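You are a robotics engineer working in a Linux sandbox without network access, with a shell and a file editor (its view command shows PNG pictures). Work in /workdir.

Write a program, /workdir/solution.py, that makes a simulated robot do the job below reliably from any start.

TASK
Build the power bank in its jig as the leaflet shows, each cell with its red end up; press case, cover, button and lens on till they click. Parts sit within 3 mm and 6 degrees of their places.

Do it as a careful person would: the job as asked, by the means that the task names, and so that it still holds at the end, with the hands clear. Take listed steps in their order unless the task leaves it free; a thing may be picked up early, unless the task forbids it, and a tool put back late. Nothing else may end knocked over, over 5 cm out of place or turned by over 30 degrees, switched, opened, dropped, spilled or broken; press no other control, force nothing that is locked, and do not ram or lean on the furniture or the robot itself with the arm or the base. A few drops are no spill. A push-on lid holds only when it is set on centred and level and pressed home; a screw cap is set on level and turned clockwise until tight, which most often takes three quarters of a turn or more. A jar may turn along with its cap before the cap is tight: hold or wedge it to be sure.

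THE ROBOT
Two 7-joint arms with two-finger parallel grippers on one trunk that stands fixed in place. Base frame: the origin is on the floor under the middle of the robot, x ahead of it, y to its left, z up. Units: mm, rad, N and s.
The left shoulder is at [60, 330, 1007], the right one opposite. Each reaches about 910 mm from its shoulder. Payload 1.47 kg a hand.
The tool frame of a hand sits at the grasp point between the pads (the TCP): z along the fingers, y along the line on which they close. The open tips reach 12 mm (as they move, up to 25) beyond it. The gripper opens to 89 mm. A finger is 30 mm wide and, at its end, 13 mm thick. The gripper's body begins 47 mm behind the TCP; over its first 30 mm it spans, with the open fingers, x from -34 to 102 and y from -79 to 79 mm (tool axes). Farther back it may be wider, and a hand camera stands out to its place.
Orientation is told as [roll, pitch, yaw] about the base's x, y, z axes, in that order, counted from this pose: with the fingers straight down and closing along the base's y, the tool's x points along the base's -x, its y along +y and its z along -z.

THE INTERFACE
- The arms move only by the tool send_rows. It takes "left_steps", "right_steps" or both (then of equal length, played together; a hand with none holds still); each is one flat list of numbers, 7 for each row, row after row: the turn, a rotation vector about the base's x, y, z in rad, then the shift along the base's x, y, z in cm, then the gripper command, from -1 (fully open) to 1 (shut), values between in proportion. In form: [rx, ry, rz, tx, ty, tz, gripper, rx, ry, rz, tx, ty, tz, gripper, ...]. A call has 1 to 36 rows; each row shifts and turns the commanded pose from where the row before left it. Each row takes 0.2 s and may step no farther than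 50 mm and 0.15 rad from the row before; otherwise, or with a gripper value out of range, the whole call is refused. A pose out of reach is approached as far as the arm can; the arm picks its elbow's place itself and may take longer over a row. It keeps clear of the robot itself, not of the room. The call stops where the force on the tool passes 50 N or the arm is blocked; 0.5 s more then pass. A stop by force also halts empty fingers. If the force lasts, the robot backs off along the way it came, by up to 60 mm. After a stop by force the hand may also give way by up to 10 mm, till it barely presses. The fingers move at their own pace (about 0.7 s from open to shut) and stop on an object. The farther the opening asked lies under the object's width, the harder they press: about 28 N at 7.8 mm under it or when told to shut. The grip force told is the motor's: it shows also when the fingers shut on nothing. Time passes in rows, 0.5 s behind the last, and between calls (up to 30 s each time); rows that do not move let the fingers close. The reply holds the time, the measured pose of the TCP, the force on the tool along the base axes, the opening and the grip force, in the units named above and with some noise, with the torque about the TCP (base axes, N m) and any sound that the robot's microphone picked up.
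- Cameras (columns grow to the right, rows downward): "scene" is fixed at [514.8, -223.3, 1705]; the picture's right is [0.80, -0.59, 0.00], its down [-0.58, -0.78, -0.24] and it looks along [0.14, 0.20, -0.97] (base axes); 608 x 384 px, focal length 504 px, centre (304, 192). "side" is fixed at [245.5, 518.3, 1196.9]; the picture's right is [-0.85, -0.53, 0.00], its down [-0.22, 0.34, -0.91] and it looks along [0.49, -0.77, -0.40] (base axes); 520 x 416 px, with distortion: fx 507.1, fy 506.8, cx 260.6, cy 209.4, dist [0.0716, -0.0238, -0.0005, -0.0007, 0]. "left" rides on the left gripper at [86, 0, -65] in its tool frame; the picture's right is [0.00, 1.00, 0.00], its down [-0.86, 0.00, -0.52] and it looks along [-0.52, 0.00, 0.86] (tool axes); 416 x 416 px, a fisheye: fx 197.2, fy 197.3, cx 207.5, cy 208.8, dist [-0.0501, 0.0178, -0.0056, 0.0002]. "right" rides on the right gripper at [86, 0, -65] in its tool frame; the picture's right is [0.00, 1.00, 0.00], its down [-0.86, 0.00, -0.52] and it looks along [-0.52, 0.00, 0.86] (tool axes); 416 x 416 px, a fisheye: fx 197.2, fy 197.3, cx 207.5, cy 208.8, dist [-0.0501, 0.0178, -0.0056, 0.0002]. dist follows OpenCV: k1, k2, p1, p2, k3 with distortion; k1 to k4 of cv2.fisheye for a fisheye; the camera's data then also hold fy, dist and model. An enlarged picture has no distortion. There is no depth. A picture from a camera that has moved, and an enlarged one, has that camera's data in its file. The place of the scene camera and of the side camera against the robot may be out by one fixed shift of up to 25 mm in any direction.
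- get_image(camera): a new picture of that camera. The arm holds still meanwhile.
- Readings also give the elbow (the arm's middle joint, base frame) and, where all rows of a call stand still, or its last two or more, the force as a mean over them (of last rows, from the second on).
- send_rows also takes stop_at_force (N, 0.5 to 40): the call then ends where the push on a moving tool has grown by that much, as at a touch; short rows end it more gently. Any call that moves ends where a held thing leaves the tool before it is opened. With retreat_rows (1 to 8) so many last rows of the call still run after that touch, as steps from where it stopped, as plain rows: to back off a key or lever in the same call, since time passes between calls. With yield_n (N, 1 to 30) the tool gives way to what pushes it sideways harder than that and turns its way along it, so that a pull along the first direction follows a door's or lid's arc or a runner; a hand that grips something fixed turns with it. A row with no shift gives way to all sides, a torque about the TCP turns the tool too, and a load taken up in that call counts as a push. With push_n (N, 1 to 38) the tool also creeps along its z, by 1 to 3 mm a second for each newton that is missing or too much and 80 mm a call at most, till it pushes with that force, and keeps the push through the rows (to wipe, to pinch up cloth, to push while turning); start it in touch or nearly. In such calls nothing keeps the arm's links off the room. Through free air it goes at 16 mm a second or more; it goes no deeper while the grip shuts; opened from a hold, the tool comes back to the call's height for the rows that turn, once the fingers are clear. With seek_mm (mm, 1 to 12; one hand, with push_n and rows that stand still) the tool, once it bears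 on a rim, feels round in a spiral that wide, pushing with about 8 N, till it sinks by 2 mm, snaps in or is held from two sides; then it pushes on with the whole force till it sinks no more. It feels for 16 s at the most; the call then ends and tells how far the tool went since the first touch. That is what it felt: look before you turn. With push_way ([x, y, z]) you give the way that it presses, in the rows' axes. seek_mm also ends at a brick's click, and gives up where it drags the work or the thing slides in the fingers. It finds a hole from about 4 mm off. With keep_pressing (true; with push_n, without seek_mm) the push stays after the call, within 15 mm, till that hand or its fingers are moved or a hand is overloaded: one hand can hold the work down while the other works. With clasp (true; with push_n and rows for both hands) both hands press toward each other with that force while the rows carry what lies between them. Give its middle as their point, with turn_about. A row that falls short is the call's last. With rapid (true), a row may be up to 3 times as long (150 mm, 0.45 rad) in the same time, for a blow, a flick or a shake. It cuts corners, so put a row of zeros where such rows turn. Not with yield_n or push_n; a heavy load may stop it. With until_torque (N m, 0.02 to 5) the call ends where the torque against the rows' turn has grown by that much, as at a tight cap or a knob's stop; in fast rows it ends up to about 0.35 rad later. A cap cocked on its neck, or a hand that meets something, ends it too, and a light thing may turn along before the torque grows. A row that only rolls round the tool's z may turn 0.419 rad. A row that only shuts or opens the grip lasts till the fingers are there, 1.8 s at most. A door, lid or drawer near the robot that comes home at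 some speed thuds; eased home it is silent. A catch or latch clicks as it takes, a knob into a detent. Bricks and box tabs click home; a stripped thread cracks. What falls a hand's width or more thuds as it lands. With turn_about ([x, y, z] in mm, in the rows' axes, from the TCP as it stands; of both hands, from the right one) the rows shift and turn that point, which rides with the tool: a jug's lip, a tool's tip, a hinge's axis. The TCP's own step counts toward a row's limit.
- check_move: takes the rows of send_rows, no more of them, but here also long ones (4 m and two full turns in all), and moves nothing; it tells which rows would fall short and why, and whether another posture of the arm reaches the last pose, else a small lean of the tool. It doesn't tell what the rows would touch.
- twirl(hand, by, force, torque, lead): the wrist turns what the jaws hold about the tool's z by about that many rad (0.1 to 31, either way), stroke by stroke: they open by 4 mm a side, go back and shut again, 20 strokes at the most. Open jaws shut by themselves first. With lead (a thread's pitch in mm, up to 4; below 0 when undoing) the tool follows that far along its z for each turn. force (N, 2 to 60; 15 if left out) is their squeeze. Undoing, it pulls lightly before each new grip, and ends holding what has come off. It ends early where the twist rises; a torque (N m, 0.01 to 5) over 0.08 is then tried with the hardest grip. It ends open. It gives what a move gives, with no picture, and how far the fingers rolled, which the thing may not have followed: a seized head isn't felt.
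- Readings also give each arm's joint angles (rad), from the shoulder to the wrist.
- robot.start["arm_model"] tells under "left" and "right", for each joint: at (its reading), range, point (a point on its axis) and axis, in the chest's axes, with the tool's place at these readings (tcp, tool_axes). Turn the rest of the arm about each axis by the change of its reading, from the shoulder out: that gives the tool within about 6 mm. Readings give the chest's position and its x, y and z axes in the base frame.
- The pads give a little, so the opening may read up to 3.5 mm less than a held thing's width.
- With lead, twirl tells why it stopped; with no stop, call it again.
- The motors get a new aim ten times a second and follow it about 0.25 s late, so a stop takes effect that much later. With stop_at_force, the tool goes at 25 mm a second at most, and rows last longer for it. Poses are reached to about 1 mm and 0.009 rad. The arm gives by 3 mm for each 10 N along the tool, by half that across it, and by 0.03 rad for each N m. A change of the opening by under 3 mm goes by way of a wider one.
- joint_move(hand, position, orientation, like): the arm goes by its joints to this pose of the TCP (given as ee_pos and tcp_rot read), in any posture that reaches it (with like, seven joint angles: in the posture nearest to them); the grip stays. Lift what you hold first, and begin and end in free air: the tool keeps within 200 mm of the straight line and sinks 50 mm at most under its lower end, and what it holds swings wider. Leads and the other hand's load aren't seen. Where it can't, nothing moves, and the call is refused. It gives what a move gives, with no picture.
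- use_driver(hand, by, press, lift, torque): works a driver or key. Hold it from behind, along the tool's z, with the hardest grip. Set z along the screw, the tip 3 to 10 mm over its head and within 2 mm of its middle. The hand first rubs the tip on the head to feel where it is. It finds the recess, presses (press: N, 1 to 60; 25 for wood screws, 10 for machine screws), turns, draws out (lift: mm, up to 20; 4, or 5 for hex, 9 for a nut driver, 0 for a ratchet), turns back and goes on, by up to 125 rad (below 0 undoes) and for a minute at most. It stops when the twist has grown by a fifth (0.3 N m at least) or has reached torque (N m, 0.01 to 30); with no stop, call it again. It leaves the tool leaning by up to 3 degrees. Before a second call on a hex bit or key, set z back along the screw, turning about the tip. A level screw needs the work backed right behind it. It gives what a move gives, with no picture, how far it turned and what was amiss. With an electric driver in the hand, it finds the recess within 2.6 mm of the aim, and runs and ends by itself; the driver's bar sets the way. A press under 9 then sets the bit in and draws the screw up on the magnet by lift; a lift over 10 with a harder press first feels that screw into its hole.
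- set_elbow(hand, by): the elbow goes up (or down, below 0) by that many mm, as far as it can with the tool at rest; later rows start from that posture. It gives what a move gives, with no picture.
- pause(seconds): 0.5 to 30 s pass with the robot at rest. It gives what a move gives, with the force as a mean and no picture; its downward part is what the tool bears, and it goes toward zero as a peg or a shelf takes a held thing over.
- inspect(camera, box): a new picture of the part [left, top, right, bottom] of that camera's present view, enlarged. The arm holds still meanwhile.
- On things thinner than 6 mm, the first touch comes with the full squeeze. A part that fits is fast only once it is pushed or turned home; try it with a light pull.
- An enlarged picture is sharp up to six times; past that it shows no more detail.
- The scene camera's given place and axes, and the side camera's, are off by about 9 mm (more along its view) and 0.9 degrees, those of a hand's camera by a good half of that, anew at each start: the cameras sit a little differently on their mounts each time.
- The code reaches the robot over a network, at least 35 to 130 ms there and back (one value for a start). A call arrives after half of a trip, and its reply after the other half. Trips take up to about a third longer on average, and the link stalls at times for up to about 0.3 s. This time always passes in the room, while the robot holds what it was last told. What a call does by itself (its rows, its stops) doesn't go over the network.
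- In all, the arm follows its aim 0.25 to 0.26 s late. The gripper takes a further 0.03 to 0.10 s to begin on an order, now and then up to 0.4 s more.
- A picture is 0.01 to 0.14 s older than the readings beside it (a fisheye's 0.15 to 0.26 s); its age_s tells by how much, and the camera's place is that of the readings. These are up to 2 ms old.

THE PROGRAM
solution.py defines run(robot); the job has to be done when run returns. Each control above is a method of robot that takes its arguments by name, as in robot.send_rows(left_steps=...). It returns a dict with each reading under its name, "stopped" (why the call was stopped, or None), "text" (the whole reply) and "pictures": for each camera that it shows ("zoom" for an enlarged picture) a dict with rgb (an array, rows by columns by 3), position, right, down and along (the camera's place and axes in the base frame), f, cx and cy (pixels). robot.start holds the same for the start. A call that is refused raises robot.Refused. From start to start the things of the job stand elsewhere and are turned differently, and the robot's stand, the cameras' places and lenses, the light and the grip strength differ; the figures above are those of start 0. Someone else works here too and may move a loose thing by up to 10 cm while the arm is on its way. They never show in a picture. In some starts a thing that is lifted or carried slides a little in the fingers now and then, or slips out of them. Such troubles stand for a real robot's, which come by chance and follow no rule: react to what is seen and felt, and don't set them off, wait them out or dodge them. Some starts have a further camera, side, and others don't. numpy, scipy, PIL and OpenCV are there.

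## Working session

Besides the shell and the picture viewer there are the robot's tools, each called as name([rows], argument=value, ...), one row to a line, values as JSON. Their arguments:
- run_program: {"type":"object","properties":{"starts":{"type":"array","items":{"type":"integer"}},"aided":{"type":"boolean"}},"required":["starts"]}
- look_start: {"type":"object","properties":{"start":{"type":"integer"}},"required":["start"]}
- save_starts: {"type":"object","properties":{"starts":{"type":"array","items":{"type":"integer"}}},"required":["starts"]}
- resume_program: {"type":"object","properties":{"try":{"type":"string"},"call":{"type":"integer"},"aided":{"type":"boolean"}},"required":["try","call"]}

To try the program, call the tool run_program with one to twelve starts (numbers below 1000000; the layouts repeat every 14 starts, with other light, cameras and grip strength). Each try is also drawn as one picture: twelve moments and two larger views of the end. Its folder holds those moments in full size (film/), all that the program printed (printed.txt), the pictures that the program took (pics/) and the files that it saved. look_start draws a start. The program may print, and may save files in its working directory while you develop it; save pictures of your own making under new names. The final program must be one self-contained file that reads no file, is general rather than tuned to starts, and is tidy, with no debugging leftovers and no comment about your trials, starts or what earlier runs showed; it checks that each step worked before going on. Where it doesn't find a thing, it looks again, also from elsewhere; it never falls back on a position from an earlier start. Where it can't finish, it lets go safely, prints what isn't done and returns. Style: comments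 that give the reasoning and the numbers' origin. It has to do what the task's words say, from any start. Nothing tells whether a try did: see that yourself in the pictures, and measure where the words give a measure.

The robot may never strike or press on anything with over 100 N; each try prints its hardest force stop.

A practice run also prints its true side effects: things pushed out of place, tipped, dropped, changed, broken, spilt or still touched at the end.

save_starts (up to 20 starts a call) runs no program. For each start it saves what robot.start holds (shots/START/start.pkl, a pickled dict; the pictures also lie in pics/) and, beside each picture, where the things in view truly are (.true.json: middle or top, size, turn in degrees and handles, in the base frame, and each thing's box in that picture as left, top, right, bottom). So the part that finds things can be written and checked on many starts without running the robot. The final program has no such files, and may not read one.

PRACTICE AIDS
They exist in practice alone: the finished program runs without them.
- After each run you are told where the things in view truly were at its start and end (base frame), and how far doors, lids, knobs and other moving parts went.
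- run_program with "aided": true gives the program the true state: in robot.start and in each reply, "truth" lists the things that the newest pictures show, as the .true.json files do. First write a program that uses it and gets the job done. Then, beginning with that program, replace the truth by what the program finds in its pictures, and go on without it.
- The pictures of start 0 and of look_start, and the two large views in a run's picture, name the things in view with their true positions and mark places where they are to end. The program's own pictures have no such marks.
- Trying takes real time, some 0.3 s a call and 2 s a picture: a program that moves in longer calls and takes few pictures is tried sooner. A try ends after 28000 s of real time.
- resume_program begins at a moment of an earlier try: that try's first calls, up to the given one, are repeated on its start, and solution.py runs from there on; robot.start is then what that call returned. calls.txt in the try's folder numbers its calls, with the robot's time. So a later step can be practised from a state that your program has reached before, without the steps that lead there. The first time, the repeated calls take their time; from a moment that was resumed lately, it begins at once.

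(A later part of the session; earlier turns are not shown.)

run_program(starts=[45,46,47,48,49,50,51,52,53,54])

```text
start 45: the program ran to its end; ended at 1982 s after 1145 calls; force stops 0; side effects: pb cell3 on the floor; picture: runs/035_start45/film.png
truly, at the start (base frame, mm): blue contact plate middle [564.0, 64.0, 745.0], turned -84.0 degrees; grey cell spacer middle [575.0, -303.0, 748.0], turned -90.0 degrees; round cell middle [708.0, -30.0, 773.0], turned -82.0 degrees; round cell middle [715.0, -79.0, 773.0], turned -82.0 degrees; round cell middle [722.0, -129.0, 773.0], turned -82.0 degrees; round cell middle [730.0, -178.0, 773.0], turned -82.0 degrees; round cell middle [660.0, -37.0, 773.0], turned -82.0 degrees; round cell middle [668.0, -86.0, 773.0], turned -82.0 degrees; round cell middle [675.0, -136.0, 773.0], turned -82.0 degrees; round cell middle [682.0, -185.0, 773.0], turned -82.0 degrees; black cell spacer middle [640.0, 68.0, 747.0], turned -97.0 degrees; red contact plate middle [660.0, -303.0, 745.0], turned -90.0 degrees; insulating plate middle [756.0, 68.0, 745.0], turned -97.0 degrees; power board middle [834.0, -58.0, 749.0], turned -98.0 degrees; orange case middle [729.0, -296.0, 774.0], turned -97.0 degrees; top cover middle [825.0, -224.0, 740.0], turned -109.0 degrees
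truly, at the end (base frame, mm): blue contact plate middle [591.0, -118.0, 750.0], turned -90.0 degrees; grey cell spacer middle [601.0, -118.0, 774.0], turned -90.0 degrees; round cell middle [622.0, -202.0, 749.0], turned 60.0 degrees; round cell middle [581.0, -296.0, 769.0], turned 44.0 degrees; round cell middle [555.0, -98.0, 762.0], turned -91.0 degrees; round cell middle [137.0, 191.0, 9.0], turned -141.0 degrees; round cell middle [608.0, -150.0, 765.0], turned -88.0 degrees; round cell middle [605.0, -128.0, 764.0], turned -89.0 degrees; round cell middle [608.0, -107.0, 765.0], turned -87.0 degrees; round cell middle [604.0, -85.0, 764.0], turned -91.0 degrees; black cell spacer middle [640.0, 68.0, 747.0], turned -97.0 degrees; red contact plate middle [660.0, -303.0, 745.0], turned -90.0 degrees; insulating plate middle [756.0, 68.0, 745.0], turned -97.0 degrees; power board middle [834.0, -58.0, 749.0], turned -98.0 degrees; orange case middle [729.0, -296.0, 774.0], turned -97.0 degrees; top cover middle [825.0, -224.0, 740.0], turned -109.0 degrees
the right arm INJECTED DROP of cell at row 5, [ 680. -147.  907.]; trying again
the right arm INJECTED DROP of cell at row 1, [715. -79. 867.]; trying again
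the right arm INJECTED DROP of cell at row 8, [ 608. -127.  908.]; trying again
a finger landed before it got round the cell; trying again
a finger landed before it got round the cell; trying again
a finger landed before it got round the cell; trying again
a finger landed before it got round the cell; trying again
a finger landed before it got round the cell; trying again
the cell would not go into its place; trying again
the cell would not go into its place; trying again
the cell would not go into its place; trying again
the cell would not go into its place; trying again
the cell would not go into its place; trying again
the cell would not go into its place; trying again
Traceback (most recent call last):
  File "solution.py", line 1700, in run
    builder.steps()
    ~~~~~~~~~~~~~^^
  File "solution.py", line 1813, in _st
    _steps(self)
    ~~~~~~^^^^^^
  File "solution.py", line 1676, in steps
    pins = self.upright(self.install(Seat(BLACK, self.upright(self.fill(grey), 79.4), 10.2)), 79.4)
                                                              ~~~~~~~~~^^^^^^
  File "solution.py", line 1655, in fill
    self.install(Seat(CELL, free[0], 22, self.mat + 79))
    ~~~~~~~~~~~~^^^^^^^^^^^^^^^^^^^^^^^^^^^^^^^^^^^^^^^^
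  File "solution.py", line 1564, in install
    raise Failure(f'the {seat.shape.name} could not be put in')
<run_path>.Failure: the cell could not be put in
Stopped: the cell could not be put in. Not done: cell, black cell spacer, red contact plate, insulating plate, power board, orange case, top cover, button, lens.

start 46: the program ran to its end; ended at 1214 s after 646 calls; force stops 0; side effects: none; picture: runs/035_start46/film.png
truly, at the start (base frame, mm): blue contact plate middle [563.0, 61.0, 745.0], turned -87.0 degrees; grey cell spacer middle [590.0, -295.0, 748.0], turned -92.0 degrees; round cell middle [710.0, -35.0, 773.0], turned -77.0 degrees; round cell middle [721.0, -84.0, 773.0], turned -77.0 degrees; round cell middle [732.0, -133.0, 773.0], turned -77.0 degrees; round cell middle [743.0, -182.0, 773.0], turned -77.0 degrees; round cell middle [663.0, -46.0, 773.0], turned -77.0 degrees; round cell middle [674.0, -95.0, 773.0], turned -77.0 degrees; round cell middle [685.0, -144.0, 773.0], turned -77.0 degrees; round cell middle [696.0, -192.0, 773.0], turned -77.0 degrees; black cell spacer middle [676.0, 55.0, 747.0], turned -81.0 degrees; red contact plate middle [660.0, -303.0, 745.0], turned -90.0 degrees; insulating plate middle [754.0, 69.0, 745.0], turned -97.0 degrees; power board middle [818.0, 8.0, 746.0], turned -89.0 degrees; orange case middle [731.0, -284.0, 774.0], turned -87.0 degrees; top cover middle [839.0, -167.0, 740.0], turned -91.0 degrees
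truly, at the end (base frame, mm): blue contact plate middle [592.0, -118.0, 750.0], turned -90.0 degrees; grey cell spacer middle [592.0, -118.0, 761.0], turned -90.0 degrees; round cell middle [582.0, -150.0, 783.0], turned -72.0 degrees; round cell middle [582.0, -129.0, 783.0], turned 49.0 degrees; round cell middle [582.0, -108.0, 783.0], turned -78.0 degrees; round cell middle [581.0, -86.0, 783.0], turned -78.0 degrees; round cell middle [603.0, -151.0, 783.0], turned -78.0 degrees; round cell middle [603.0, -129.0, 783.0], turned -78.0 degrees; round cell middle [603.0, -107.0, 783.0], turned -78.0 degrees; round cell middle [603.0, -86.0, 783.0], turned -72.0 degrees; black cell spacer middle [593.0, -118.0, 815.0], turned -90.0 degrees; red contact plate middle [592.0, -118.0, 817.0], turned -90.0 degrees; insulating plate middle [592.0, -119.0, 819.0], turned -89.0 degrees; power board middle [593.0, -119.0, 825.0], turned -89.0 degrees; orange case middle [592.0, -118.0, 794.0], turned -90.0 degrees; top cover middle [592.0, -118.0, 831.0], turned -89.0 degrees
the right arm INJECTED DROP of cell at row 2, [721. -84. 888.]; trying again
the left arm INJECTED DROP of black cell spacer at row 1, [677.  55. 802.]; trying again
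the right arm INJECTED DROP of red contact plate at row 4, [ 655. -277.  855.]; trying again
The power bank is built.

start 47: the program ran to its end; ended at 1044 s after 473 calls; force stops 0; side effects: none; picture: runs/035_start47/film.png
truly, at the start (base frame, mm): blue contact plate middle [557.0, 57.0, 744.0], turned -85.0 degrees; grey cell spacer middle [566.0, -299.0, 748.0], turned -94.0 degrees; round cell middle [726.0, -49.0, 773.0], turned -86.0 degrees; round cell middle [729.0, -99.0, 773.0], turned -86.0 degrees; round cell middle [732.0, -149.0, 773.0], turned -86.0 degrees; round cell middle [735.0, -199.0, 773.0], turned -86.0 degrees; round cell middle [678.0, -52.0, 773.0], turned -86.0 degrees; round cell middle [681.0, -102.0, 773.0], turned -86.0 degrees; round cell middle [684.0, -152.0, 773.0], turned -86.0 degrees; round cell middle [687.0, -202.0, 773.0], turned -86.0 degrees; black cell spacer middle [645.0, 56.0, 747.0], turned -99.0 degrees; red contact plate middle [649.0, -301.0, 745.0], turned -102.0 degrees; insulating plate middle [733.0, 66.0, 745.0], turned -77.0 degrees; power board middle [844.0, -25.0, 747.0], turned -81.0 degrees; orange case middle [765.0, -301.0, 774.0], turned -93.0 degrees; top cover middle [804.0, -148.0, 740.0], turned -74.0 degrees
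truly, at the end (base frame, mm): blue contact plate middle [592.0, -117.0, 750.0], turned -91.0 degrees; grey cell spacer middle [592.0, -118.0, 761.0], turned -89.0 degrees; round cell middle [582.0, -150.0, 783.0], turned -88.0 degrees; round cell middle [582.0, -129.0, 783.0], turned -84.0 degrees; round cell middle [581.0, -107.0, 783.0], turned -86.0 degrees; round cell middle [581.0, -87.0, 783.0], turned -86.0 degrees; round cell middle [603.0, -150.0, 783.0], turned -88.0 degrees; round cell middle [603.0, -129.0, 783.0], turned -94.0 degrees; round cell middle [603.0, -107.0, 783.0], turned -89.0 degrees; round cell middle [603.0, -86.0, 783.0], turned -97.0 degrees; black cell spacer middle [597.0, -46.0, 782.0], turned -138.0 degrees; red contact plate middle [649.0, -301.0, 745.0], turned -102.0 degrees; insulating plate middle [733.0, 66.0, 745.0], turned -77.0 degrees; power board middle [844.0, -25.0, 747.0], turned -81.0 degrees; orange case middle [765.0, -301.0, 774.0], turned -93.0 degrees; top cover middle [804.0, -148.0, 740.0], turned -74.0 degrees
the left arm INJECTED DROP of blue contact plate at row 3, [576.  84. 849.]; trying again
the right arm stopped in row 6 (right hand): the held thing left the tool; the commanded pose is now the measured one; trying again
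the left arm INJECTED DROP of black cell spacer at row 7, [615. -44. 857.]; trying again
Traceback (most recent call last):
  File "solution.py", line 1700, in run
    builder.steps()
    ~~~~~~~~~~~~~^^
  File "solution.py", line 1813, in _st
    _steps(self)
    ~~~~~~^^^^^^
  File "solution.py", line 1676, in steps
    pins = self.upright(self.install(Seat(BLACK, self.upright(self.fill(grey), 79.4), 10.2)), 79.4)
                        ~~~~~~~~~~~~^^^^^^^^^^^^^^^^^^^^^^^^^^^^^^^^^^^^^^^^^^^^^^^^^^^^^^^^
  File "solution.py", line 1554, in install
    views = self.locate(thing) if thing.shape is not CELL or thing.astray or missed else []
            ~~~~~~~~~~~^^^^^^^
  File "solution.py", line 1167, in locate
    raise Failure(f'the {thing.kind.name} was not found')
<run_path>.Failure: the black cell spacer was not found
Stopped: the black cell spacer was not found. Not done: black cell spacer, red contact plate, insulating plate, power board, orange case, top cover, button, lens.

start 48: the program ran to its end; ended at 1387 s after 667 calls; force stops 0; side effects: none; picture: runs/035_start48/film.png
truly, at the start (base frame, mm): blue contact plate middle [594.0, 61.0, 744.0], turned -86.0 degrees; grey cell spacer middle [569.0, -294.0, 748.0], turned -69.0 degrees; round cell middle [709.0, -55.0, 773.0], turned -83.0 degrees; round cell middle [715.0, -104.0, 773.0], turned -83.0 degrees; round cell middle [721.0, -154.0, 773.0], turned -83.0 degrees; round cell middle [726.0, -204.0, 773.0], turned -83.0 degrees; round cell middle [661.0, -60.0, 773.0], turned -83.0 degrees; round cell middle [667.0, -110.0, 773.0], turned -83.0 degrees; round cell middle [673.0, -160.0, 773.0], turned -83.0 degrees; round cell middle [679.0, -209.0, 773.0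], turned -83.0 degrees; black cell spacer middle [669.0, 50.0, 747.0], turned -95.0 degrees; red contact plate middle [666.0, -301.0, 745.0], turned -87.0 degrees; insulating plate middle [760.0, 70.0, 744.0], turned -92.0 degrees; power board middle [853.0, 1.0, 746.0], turned -90.0 degrees; orange case middle [776.0, -300.0, 774.0], turned -89.0 degrees; top cover middle [837.0, -173.0, 740.0], turned -78.0 degrees
truly, at the end (base frame, mm): blue contact plate middle [592.0, -119.0, 750.0], turned -90.0 degrees; grey cell spacer middle [592.0, -118.0, 761.0], turned -90.0 degrees; round cell middle [581.0, -150.0, 783.0], turned -84.0 degrees; round cell middle [582.0, -129.0, 783.0], turned -84.0 degrees; round cell middle [582.0, -107.0, 783.0], turned -87.0 degrees; round cell middle [581.0, -86.0, 783.0], turned -79.0 degrees; round cell middle [603.0, -150.0, 783.0], turned -87.0 degrees; round cell middle [603.0, -129.0, 783.0], turned -87.0 degrees; round cell middle [604.0, -107.0, 783.0], turned -79.0 degrees; round cell middle [604.0, -86.0, 783.0], turned -94.0 degrees; black cell spacer middle [592.0, -118.0, 815.0], turned -90.0 degrees; red contact plate middle [592.0, -118.0, 817.0], turned -90.0 degrees; insulating plate middle [592.0, -118.0, 819.0], turned -90.0 degrees; power board middle [593.0, -119.0, 825.0], turned -90.0 degrees; orange case middle [592.0, -118.0, 794.0], turned -90.0 degrees; top cover middle [592.0, -118.0, 831.0], turned -90.0 degrees
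the left arm stopped in row 11 (left hand): the held thing left the tool; the commanded pose is now the measured one; trying again
the right arm INJECTED DROP of top cover at row 6, [ 777. -173.  868.]; trying again
the fingers did not get the top cover; trying again
the left arm INJECTED DROP of button at row 6, [554. -29. 875.]; trying again
the right arm INJECTED DROP of lens at row 1, [ 585. -206.  803.]; trying again
The power bank is built.

start 49: the program ran to its end; ended at 1634 s after 674 calls; force stops 0; side effects: none; picture: runs/035_start49/film.png
truly, at the start (base frame, mm): blue contact plate middle [559.0, 66.0, 744.0], turned -94.0 degrees; grey cell spacer middle [574.0, -299.0, 748.0], turned -104.0 degrees; round cell middle [713.0, -26.0, 773.0], turned -77.0 degrees; round cell middle [724.0, -75.0, 773.0], turned -77.0 degrees; round cell middle [735.0, -124.0, 773.0], turned -77.0 degrees; round cell middle [746.0, -173.0, 773.0], turned -77.0 degrees; round cell middle [666.0, -37.0, 773.0], turned -77.0 degrees; round cell middle [677.0, -86.0, 773.0], turned -77.0 degrees; round cell middle [688.0, -134.0, 773.0], turned -77.0 degrees; round cell middle [700.0, -183.0, 773.0], turned -77.0 degrees; black cell spacer middle [660.0, 67.0, 747.0], turned -90.0 degrees; red contact plate middle [657.0, -276.0, 745.0], turned -80.0 degrees; insulating plate middle [746.0, 71.0, 745.0], turned -87.0 degrees; power board middle [817.0, -54.0, 749.0], turned -103.0 degrees; orange case middle [762.0, -296.0, 774.0], turned -83.0 degrees; top cover middle [842.0, -218.0, 740.0], turned -84.0 degrees
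truly, at the end (base frame, mm): blue contact plate middle [592.0, -119.0, 750.0], turned -90.0 degrees; grey cell spacer middle [592.0, -118.0, 761.0], turned -90.0 degrees; round cell middle [581.0, -150.0, 783.0], turned -75.0 degrees; round cell middle [581.0, -128.0, 783.0], turned -75.0 degrees; round cell middle [581.0, -107.0, 783.0], turned -79.0 degrees; round cell middle [581.0, -85.0, 783.0], turned -75.0 degrees; round cell middle [602.0, -150.0, 783.0], turned -139.0 degrees; round cell middle [603.0, -128.0, 783.0], turned -78.0 degrees; round cell middle [603.0, -107.0, 783.0], turned -78.0 degrees; round cell middle [603.0, -85.0, 783.0], turned -78.0 degrees; black cell spacer middle [531.0, -42.0, 760.0], turned 180.0 degrees; red contact plate middle [657.0, -276.0, 745.0], turned -80.0 degrees; insulating plate middle [746.0, 71.0, 745.0], turned -87.0 degrees; power board middle [817.0, -54.0, 749.0], turned -103.0 degrees; orange case middle [762.0, -296.0, 774.0], turned -83.0 degrees; top cover middle [842.0, -218.0, 740.0], turned -84.0 degrees
the left arm INJECTED DROP of blue contact plate at row 4, [580.  38. 850.]; trying again
the right arm INJECTED DROP of cell at row 1, [667. -37. 867.]; trying again
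a finger landed before it got round the cell; trying again
a finger landed before it got round the cell; trying again
a finger landed before it got round the cell; trying again
a finger landed before it got round the cell; trying again
a finger landed before it got round the cell; trying again
a finger landed before it got round the cell; trying again
the left arm INJECTED DROP of black cell spacer at row 8, [611. -65. 858.]; trying again
Traceback (most recent call last):
  File "solution.py", line 1700, in run
    builder.steps()
    ~~~~~~~~~~~~~^^
  File "solution.py", line 1813, in _st
    _steps(self)
    ~~~~~~^^^^^^
  File "solution.py", line 1676, in steps
    pins = self.upright(self.install(Seat(BLACK, self.upright(self.fill(grey), 79.4), 10.2)), 79.4)
                        ~~~~~~~~~~~~^^^^^^^^^^^^^^^^^^^^^^^^^^^^^^^^^^^^^^^^^^^^^^^^^^^^^^^^
  File "solution.py", line 1554, in install
    views = self.locate(thing) if thing.shape is not CELL or thing.astray or missed else []
            ~~~~~~~~~~~^^^^^^^
  File "solution.py", line 1167, in locate
    raise Failure(f'the {thing.kind.name} was not found')
<run_path>.Failure: the black cell spacer was not found
Stopped: the black cell spacer was not found. Not done: black cell spacer, red contact plate, insulating plate, power board, orange case, top cover, button, lens.

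start 50: the program ran to its end; ended at 2358 s after 1124 calls; force stops 0; side effects: none; picture: runs/035_start50/film.png
truly, at the start (base frame, mm): blue contact plate middle [565.0, 61.0, 745.0], turned -92.0 degrees; grey cell spacer middle [586.0, -291.0, 748.0], turned -82.0 degrees; round cell middle [700.0, -59.0, 773.0], turned -81.0 degrees; round cell middle [708.0, -109.0, 773.0], turned -81.0 degrees; round cell middle [716.0, -158.0, 773.0], turned -81.0 degrees; round cell middle [723.0, -208.0, 773.0], turned -81.0 degrees; round cell middle [652.0, -67.0, 773.0], turned -81.0 degrees; round cell middle [660.0, -116.0, 773.0], turned -81.0 degrees; round cell middle [668.0, -166.0, 773.0], turned -81.0 degrees; round cell middle [676.0, -215.0, 773.0], turned -81.0 degrees; black cell spacer middle [650.0, 33.0, 747.0], turned -95.0 degrees; red contact plate middle [675.0, -301.0, 744.0], turned -90.0 degrees; insulating plate middle [774.0, 57.0, 742.0], turned -101.0 degrees; power board middle [786.0, -59.0, 742.0], turned -90.0 degrees; orange case middle [755.0, -303.0, 774.0], turned -90.0 degrees; top cover middle [800.0, -168.0, 740.0], turned -90.0 degrees
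truly, at the end (base frame, mm): blue contact plate middle [593.0, -118.0, 750.0], turned -90.0 degrees; grey cell spacer middle [592.0, -118.0, 761.0], turned -90.0 degrees; round cell middle [582.0, -150.0, 783.0], turned -85.0 degrees; round cell middle [582.0, -128.0, 783.0], turned -73.0 degrees; round cell middle [582.0, -107.0, 783.0], turned -75.0 degrees; round cell middle [582.0, -86.0, 783.0], turned 20.0 degrees; round cell middle [603.0, -150.0, 783.0], turned 173.0 degrees; round cell middle [603.0, -129.0, 783.0], turned -80.0 degrees; round cell middle [603.0, -107.0, 783.0], turned -87.0 degrees; round cell middle [603.0, -85.0, 783.0], turned -87.0 degrees; black cell spacer middle [592.0, -118.0, 815.0], turned -90.0 degrees; red contact plate middle [592.0, -118.0, 817.0], turned -90.0 degrees; insulating plate middle [592.0, -118.0, 819.0], turned -90.0 degrees; power board middle [592.0, -118.0, 825.0], turned -90.0 degrees; orange case middle [592.0, -118.0, 794.0], turned -90.0 degrees; top cover middle [592.0, -118.0, 831.0], turned -90.0 degrees
the left arm stopped in row 8 (left hand): the held thing left the tool; the commanded pose is now the measured one; trying again
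the right arm INJECTED DROP of cell at row 6, [ 616. -129.  907.]; trying again
the right arm INJECTED DROP of cell at row 4, [ 704. -190.  907.]; trying again
a finger landed before it got round the cell; trying again
a finger landed before it got round the cell; trying again
a finger landed before it got round the cell; trying again
a finger landed before it got round the cell; trying again
the right arm INJECTED DROP of cell at row 4, [ 683. -113.  907.]; trying again
the right arm stopped in row 13 (right hand): the held thing left the tool; the commanded pose is now the measured one; trying again
the insulating plate is not where it was seen; trying again
the right arm stopped in row 7 (right hand): the held thing left the tool; the commanded pose is now the measured one; trying again
The power bank is built.

start 51: the program ran to its end; ended at 1196 s after 632 calls; force stops 0; side effects: none; picture: runs/035_start51/film.png
truly, at the start (base frame, mm): blue contact plate middle [578.0, 59.0, 745.0], turned -108.0 degrees; grey cell spacer middle [592.0, -304.0, 748.0], turned -88.0 degrees; round cell middle [737.0, -44.0, 773.0], turned -94.0 degrees; round cell middle [733.0, -94.0, 773.0], turned -94.0 degrees; round cell middle [730.0, -143.0, 773.0], turned -94.0 degrees; round cell middle [726.0, -193.0, 773.0], turned -94.0 degrees; round cell middle [689.0, -40.0, 773.0], turned -94.0 degrees; round cell middle [686.0, -90.0, 773.0], turned -94.0 degrees; round cell middle [682.0, -140.0, 773.0], turned -94.0 degrees; round cell middle [678.0, -190.0, 773.0], turned -94.0 degrees; black cell spacer middle [668.0, 54.0, 747.0], turned -88.0 degrees; red contact plate middle [675.0, -301.0, 744.0], turned -91.0 degrees; insulating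 plate middle [744.0, 72.0, 745.0], turned -89.0 degrees; power board middle [808.0, -60.0, 749.0], turned -74.0 degrees; orange case middle [747.0, -296.0, 774.0], turned -82.0 degrees; top cover middle [841.0, -198.0, 740.0], turned -95.0 degrees
truly, at the end (base frame, mm): blue contact plate middle [592.0, -118.0, 750.0], turned -90.0 degrees; grey cell spacer middle [592.0, -118.0, 761.0], turned -90.0 degrees; round cell middle [581.0, -151.0, 783.0], turned -96.0 degrees; round cell middle [581.0, -129.0, 783.0], turned -96.0 degrees; round cell middle [581.0, -108.0, 783.0], turned -97.0 degrees; round cell middle [603.0, -151.0, 783.0], turned -97.0 degrees; round cell middle [581.0, -86.0, 783.0], turned -93.0 degrees; round cell middle [603.0, -129.0, 783.0], turned -93.0 degrees; round cell middle [602.0, -108.0, 783.0], turned -93.0 degrees; round cell middle [603.0, -86.0, 783.0], turned -96.0 degrees; black cell spacer middle [592.0, -119.0, 815.0], turned -91.0 degrees; red contact plate middle [591.0, -119.0, 817.0], turned -90.0 degrees; insulating plate middle [592.0, -119.0, 819.0], turned -90.0 degrees; power board middle [592.0, -119.0, 825.0], turned -91.0 degrees; orange case middle [592.0, -118.0, 794.0], turned -91.0 degrees; top cover middle [592.0, -118.0, 831.0], turned -91.0 degrees
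the left arm INJECTED DROP of insulating plate at row 10, [630. -75. 857.]; trying again
the right arm INJECTED DROP of power board at row 6, [709. -62. 870.]; trying again
The power bank is built.

start 52: the program ran to its end; ended at 1442 s after 720 calls; force stops 0; side effects: pb button on the floor; picture: runs/035_start52/film.png
truly, at the start (base frame, mm): blue contact plate middle [564.0, 64.0, 745.0], turned -104.0 degrees; grey cell spacer middle [579.0, -292.0, 748.0], turned -81.0 degrees; round cell middle [713.0, -49.0, 773.0], turned -82.0 degrees; round cell middle [720.0, -99.0, 773.0], turned -82.0 degrees; round cell middle [727.0, -148.0, 773.0], turned -82.0 degrees; round cell middle [734.0, -198.0, 773.0], turned -82.0 degrees; round cell middle [666.0, -56.0, 773.0], turned -82.0 degrees; round cell middle [673.0, -106.0, 773.0], turned -82.0 degrees; round cell middle [680.0, -155.0, 773.0], turned -82.0 degrees; round cell middle [687.0, -205.0, 773.0], turned -82.0 degrees; black cell spacer middle [656.0, 61.0, 747.0], turned -81.0 degrees; red contact plate middle [658.0, -299.0, 745.0], turned -89.0 degrees; insulating plate middle [748.0, 63.0, 745.0], turned -95.0 degrees; power board middle [819.0, 40.0, 742.0], turned -80.0 degrees; orange case middle [761.0, -293.0, 774.0], turned -90.0 degrees; top cover middle [830.0, -136.0, 740.0], turned -99.0 degrees
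truly, at the end (base frame, mm): blue contact plate middle [593.0, -118.0, 750.0], turned -90.0 degrees; grey cell spacer middle [592.0, -119.0, 761.0], turned -90.0 degrees; round cell middle [581.0, -151.0, 783.0], turned -88.0 degrees; round cell middle [582.0, -129.0, 783.0], turned -81.0 degrees; round cell middle [582.0, -108.0, 783.0], turned -88.0 degrees; round cell middle [581.0, -86.0, 783.0], turned -81.0 degrees; round cell middle [603.0, -151.0, 783.0], turned -78.0 degrees; round cell middle [603.0, -129.0, 783.0], turned -88.0 degrees; round cell middle [603.0, -108.0, 783.0], turned -92.0 degrees; round cell middle [603.0, -86.0, 783.0], turned -81.0 degrees; black cell spacer middle [592.0, -119.0, 815.0], turned -90.0 degrees; red contact plate middle [592.0, -118.0, 817.0], turned -90.0 degrees; insulating plate middle [592.0, -118.0, 819.0], turned -90.0 degrees; power board middle [592.0, -119.0, 825.0], turned -90.0 degrees; orange case middle [592.0, -118.0, 794.0], turned -90.0 degrees; top cover middle [592.0, -118.0, 831.0], turned -90.0 degrees
the grey cell spacer is not where it was seen; trying again
the right arm stopped in row 7 (right hand): the held thing left the tool; the commanded pose is now the measured one; trying again
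the right arm INJECTED DROP of orange case at row 1, [ 761. -293.  850.]; trying again
the right arm INJECTED DROP of button at row 6, [558. -86. 879.]; trying again
Traceback (most recent call last):
  File "solution.py", line 1700, in run
    builder.steps()
    ~~~~~~~~~~~~~^^
  File "solution.py", line 1813, in _st
    _steps(self)
    ~~~~~~^^^^^^
  File "solution.py", line 1683, in steps
    self.install(Seat(shape, top, 3, cover[2, 3] - 1.6, [thing for thing in self.built if thing.kind is BUTTON]))
    ~~~~~~~~~~~~^^^^^^^^^^^^^^^^^^^^^^^^^^^^^^^^^^^^^^^^^^^^^^^^^^^^^^^^^^^^^^^^^^^^^^^^^^^^^^^^^^^^^^^^^^^^^^^^^
  File "solution.py", line 1554, in install
    views = self.locate(thing) if thing.shape is not CELL or thing.astray or missed else []
            ~~~~~~~~~~~^^^^^^^
  File "solution.py", line 1167, in locate
    raise Failure(f'the {thing.kind.name} was not found')
<run_path>.Failure: the button was not found
Stopped: the button was not found. Not done: button, lens.

start 53: the program ran to its end; ended at 675 s after 377 calls; force stops 0; side effects: pb cell2 on the floor; picture: runs/035_start53/film.png
truly, at the start (base frame, mm): blue contact plate middle [564.0, 63.0, 745.0], turned -76.0 degrees; grey cell spacer middle [565.0, -305.0, 748.0], turned -89.0 degrees; round cell middle [701.0, -32.0, 773.0], turned -78.0 degrees; round cell middle [711.0, -81.0, 773.0], turned -78.0 degrees; round cell middle [722.0, -130.0, 773.0], turned -78.0 degrees; round cell middle [733.0, -179.0, 773.0], turned -78.0 degrees; round cell middle [654.0, -42.0, 773.0], turned -78.0 degrees; round cell middle [665.0, -91.0, 773.0], turned -78.0 degrees; round cell middle [675.0, -140.0, 773.0], turned -78.0 degrees; round cell middle [686.0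, -189.0, 773.0], turned -78.0 degrees; black cell spacer middle [679.0, 54.0, 747.0], turned -94.0 degrees; red contact plate middle [681.0, -280.0, 743.0], turned -85.0 degrees; insulating plate middle [764.0, 68.0, 744.0], turned -85.0 degrees; power board middle [798.0, -53.0, 747.0], turned -88.0 degrees; orange case middle [755.0, -303.0, 774.0], turned -90.0 degrees; top cover middle [838.0, -243.0, 740.0], turned -85.0 degrees
truly, at the end (base frame, mm): blue contact plate middle [592.0, -118.0, 750.0], turned -91.0 degrees; grey cell spacer middle [593.0, -118.0, 761.0], turned -90.0 degrees; round cell middle [701.0, -32.0, 773.0], turned -78.0 degrees; round cell middle [711.0, -81.0, 773.0], turned -78.0 degrees; round cell middle [552.0, -208.0, 9.0], turned 90.0 degrees; round cell middle [582.0, -86.0, 783.0], turned -75.0 degrees; round cell middle [603.0, -150.0, 783.0], turned -79.0 degrees; round cell middle [603.0, -129.0, 783.0], turned -79.0 degrees; round cell middle [603.0, -107.0, 783.0], turned -75.0 degrees; round cell middle [603.0, -86.0, 783.0], turned -79.0 degrees; black cell spacer middle [679.0, 54.0, 747.0], turned -94.0 degrees; red contact plate middle [681.0, -280.0, 743.0], turned -85.0 degrees; insulating plate middle [764.0, 68.0, 744.0], turned -85.0 degrees; power board middle [798.0, -53.0, 747.0], turned -88.0 degrees; orange case middle [755.0, -303.0, 774.0], turned -90.0 degrees; top cover middle [838.0, -243.0, 740.0], turned -85.0 degrees
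the left arm stopped in row 7 (left hand): the held thing left the tool; the commanded pose is now the measured one; trying again
the right arm INJECTED DROP of cell at row 8, [ 581. -108.  908.]; trying again
the right arm stopped in row 6 (right hand): the held thing left the tool; the commanded pose is now the measured one; trying again
Traceback (most recent call last):
  File "solution.py", line 1700, in run
    builder.steps()
    ~~~~~~~~~~~~~^^
  File "solution.py", line 1813, in _st
    _steps(self)
    ~~~~~~^^^^^^
  File "solution.py", line 1676, in steps
    pins = self.upright(self.install(Seat(BLACK, self.upright(self.fill(grey), 79.4), 10.2)), 79.4)
                                                              ~~~~~~~~~^^^^^^
  File "solution.py", line 1655, in fill
    self.install(Seat(CELL, free[0], 22, self.mat + 79))
    ~~~~~~~~~~~~^^^^^^^^^^^^^^^^^^^^^^^^^^^^^^^^^^^^^^^^
  File "solution.py", line 1554, in install
    views = self.locate(thing) if thing.shape is not CELL or thing.astray or missed else []
            ~~~~~~~~~~~^^^^^^^
  File "solution.py", line 1167, in locate
    raise Failure(f'the {thing.kind.name} was not found')
<run_path>.Failure: the cell was not found
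Stopped: the cell was not found. Not done: cell, black cell spacer, red contact plate, insulating plate, power board, orange case, top cover, button, lens.
The hand could not be taken clear: the left arm fell short by 8 mm.

start 54: the program ran to its end; ended at 1524 s after 725 calls; force stops 0; side effects: none; picture: runs/035_start54/film.png
truly, at the start (base frame, mm): blue contact plate middle [573.0, 58.0, 745.0], turned -82.0 degrees; grey cell spacer middle [569.0, -294.0, 748.0], turned -109.0 degrees; round cell middle [711.0, -41.0, 773.0], turned -93.0 degrees; round cell middle [709.0, -91.0, 773.0], turned -93.0 degrees; round cell middle [707.0, -141.0, 773.0], turned -93.0 degrees; round cell middle [705.0, -191.0, 773.0], turned -93.0 degrees; round cell middle [663.0, -39.0, 773.0], turned -93.0 degrees; round cell middle [661.0, -89.0, 773.0], turned -93.0 degrees; round cell middle [659.0, -139.0, 773.0], turned -93.0 degrees; round cell middle [657.0, -189.0, 773.0], turned -93.0 degrees; black cell spacer middle [653.0, 54.0, 747.0], turned -80.0 degrees; red contact plate middle [649.0, -296.0, 745.0], turned -100.0 degrees; insulating plate middle [728.0, 69.0, 744.0], turned -83.0 degrees; power board middle [775.0, -59.0, 742.0], turned -75.0 degrees; orange case middle [764.0, -295.0, 774.0], turned -87.0 degrees; top cover middle [846.0, -195.0, 740.0], turned -94.0 degrees
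truly, at the end (base frame, mm): blue contact plate middle [592.0, -118.0, 750.0], turned -90.0 degrees; grey cell spacer middle [592.0, -118.0, 761.0], turned -90.0 degrees; round cell middle [581.0, -150.0, 783.0], turned -94.0 degrees; round cell middle [581.0, -129.0, 783.0], turned -86.0 degrees; round cell middle [581.0, -107.0, 783.0], turned -94.0 degrees; round cell middle [603.0, -150.0, 783.0], turned -104.0 degrees; round cell middle [581.0, -86.0, 783.0], turned -89.0 degrees; round cell middle [603.0, -128.0, 783.0], turned -95.0 degrees; round cell middle [603.0, -107.0, 783.0], turned -89.0 degrees; round cell middle [603.0, -86.0, 783.0], turned -94.0 degrees; black cell spacer middle [592.0, -118.0, 815.0], turned -90.0 degrees; red contact plate middle [592.0, -118.0, 817.0], turned -90.0 degrees; insulating plate middle [592.0, -118.0, 819.0], turned -90.0 degrees; power board middle [591.0, -118.0, 825.0], turned -90.0 degrees; orange case middle [592.0, -118.0, 794.0], turned -90.0 degrees; top cover middle [592.0, -118.0, 831.0], turned -90.0 degrees
the left arm INJECTED DROP of blue contact plate at row 8, [589. -90. 850.]; trying again
the right arm INJECTED DROP of grey cell spacer at row 7, [ 585. -175.  859.]; trying again
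the right arm INJECTED DROP of cell at row 8, [ 603. -151.  890.]; trying again
the left arm INJECTED DROP of black cell spacer at row 4, [644.  30. 855.]; trying again
the right arm INJECTED DROP of red contact plate at row 8, [ 613. -170.  857.]; trying again
The power bank is built.
```

```bash
cd /workdir; ls; wc -l src/*
```

```text
build.sh
bx.sh
cal0.py
cal1.py
cal_s0.pkl
d1.py
d10.py
d11.py
d12.py
d13.py
d14.py
d15.py
d16.py
d2.py
d3.py
d4.py
d5.py
d6.py
d7.py
d8.py
d9.py
dev0.py
drop1.py
drop2.py
e1.py
e2.py
e3.py
e4.py
e5.py
e6.py
e7.py
e8.py
e9.py
ed.py
exp.py
flake.py
fo.py
harness.py
lay.py
lg.sh
lib.py
m1.py
mont.py
ortho.py
pics
refit.py
runs
shots
solution.py
src
src_027
src_030
src_035
st.py
start0
sv.py
t1.py
t10.py
t11.py
t12.py
t13.py
t14.py
t15.py
t16.py
t17.py
t18.py
t19.py
t2.py
t20.py
t21.py
t22.py
t23.py
t24.py
t25.py
t26.py
t27.py
t3.py
t30.py
t31.py
t32.py
t33.py
t34.py
t35.py
t36.py
t37.py
t38.py
t4.py
t5.py
t6.py
t7.py
t8.py
t9.py
vt.py
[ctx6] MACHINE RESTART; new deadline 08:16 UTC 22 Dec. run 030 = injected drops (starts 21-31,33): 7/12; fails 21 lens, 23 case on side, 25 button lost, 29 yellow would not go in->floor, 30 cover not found
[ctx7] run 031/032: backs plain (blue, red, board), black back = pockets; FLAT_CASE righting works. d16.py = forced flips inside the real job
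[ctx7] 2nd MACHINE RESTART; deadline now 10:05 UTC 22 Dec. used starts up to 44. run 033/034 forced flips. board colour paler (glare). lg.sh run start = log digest
   88 src/00_head.py
  145 src/10_parts.py
  310 src/20_vision.py
  158 src/25_gripper.py
  193 src/30_arm.py
  343 src/40_bench.py
  295 src/50_handling.py
  178 src/60_job.py
 1710 total
```

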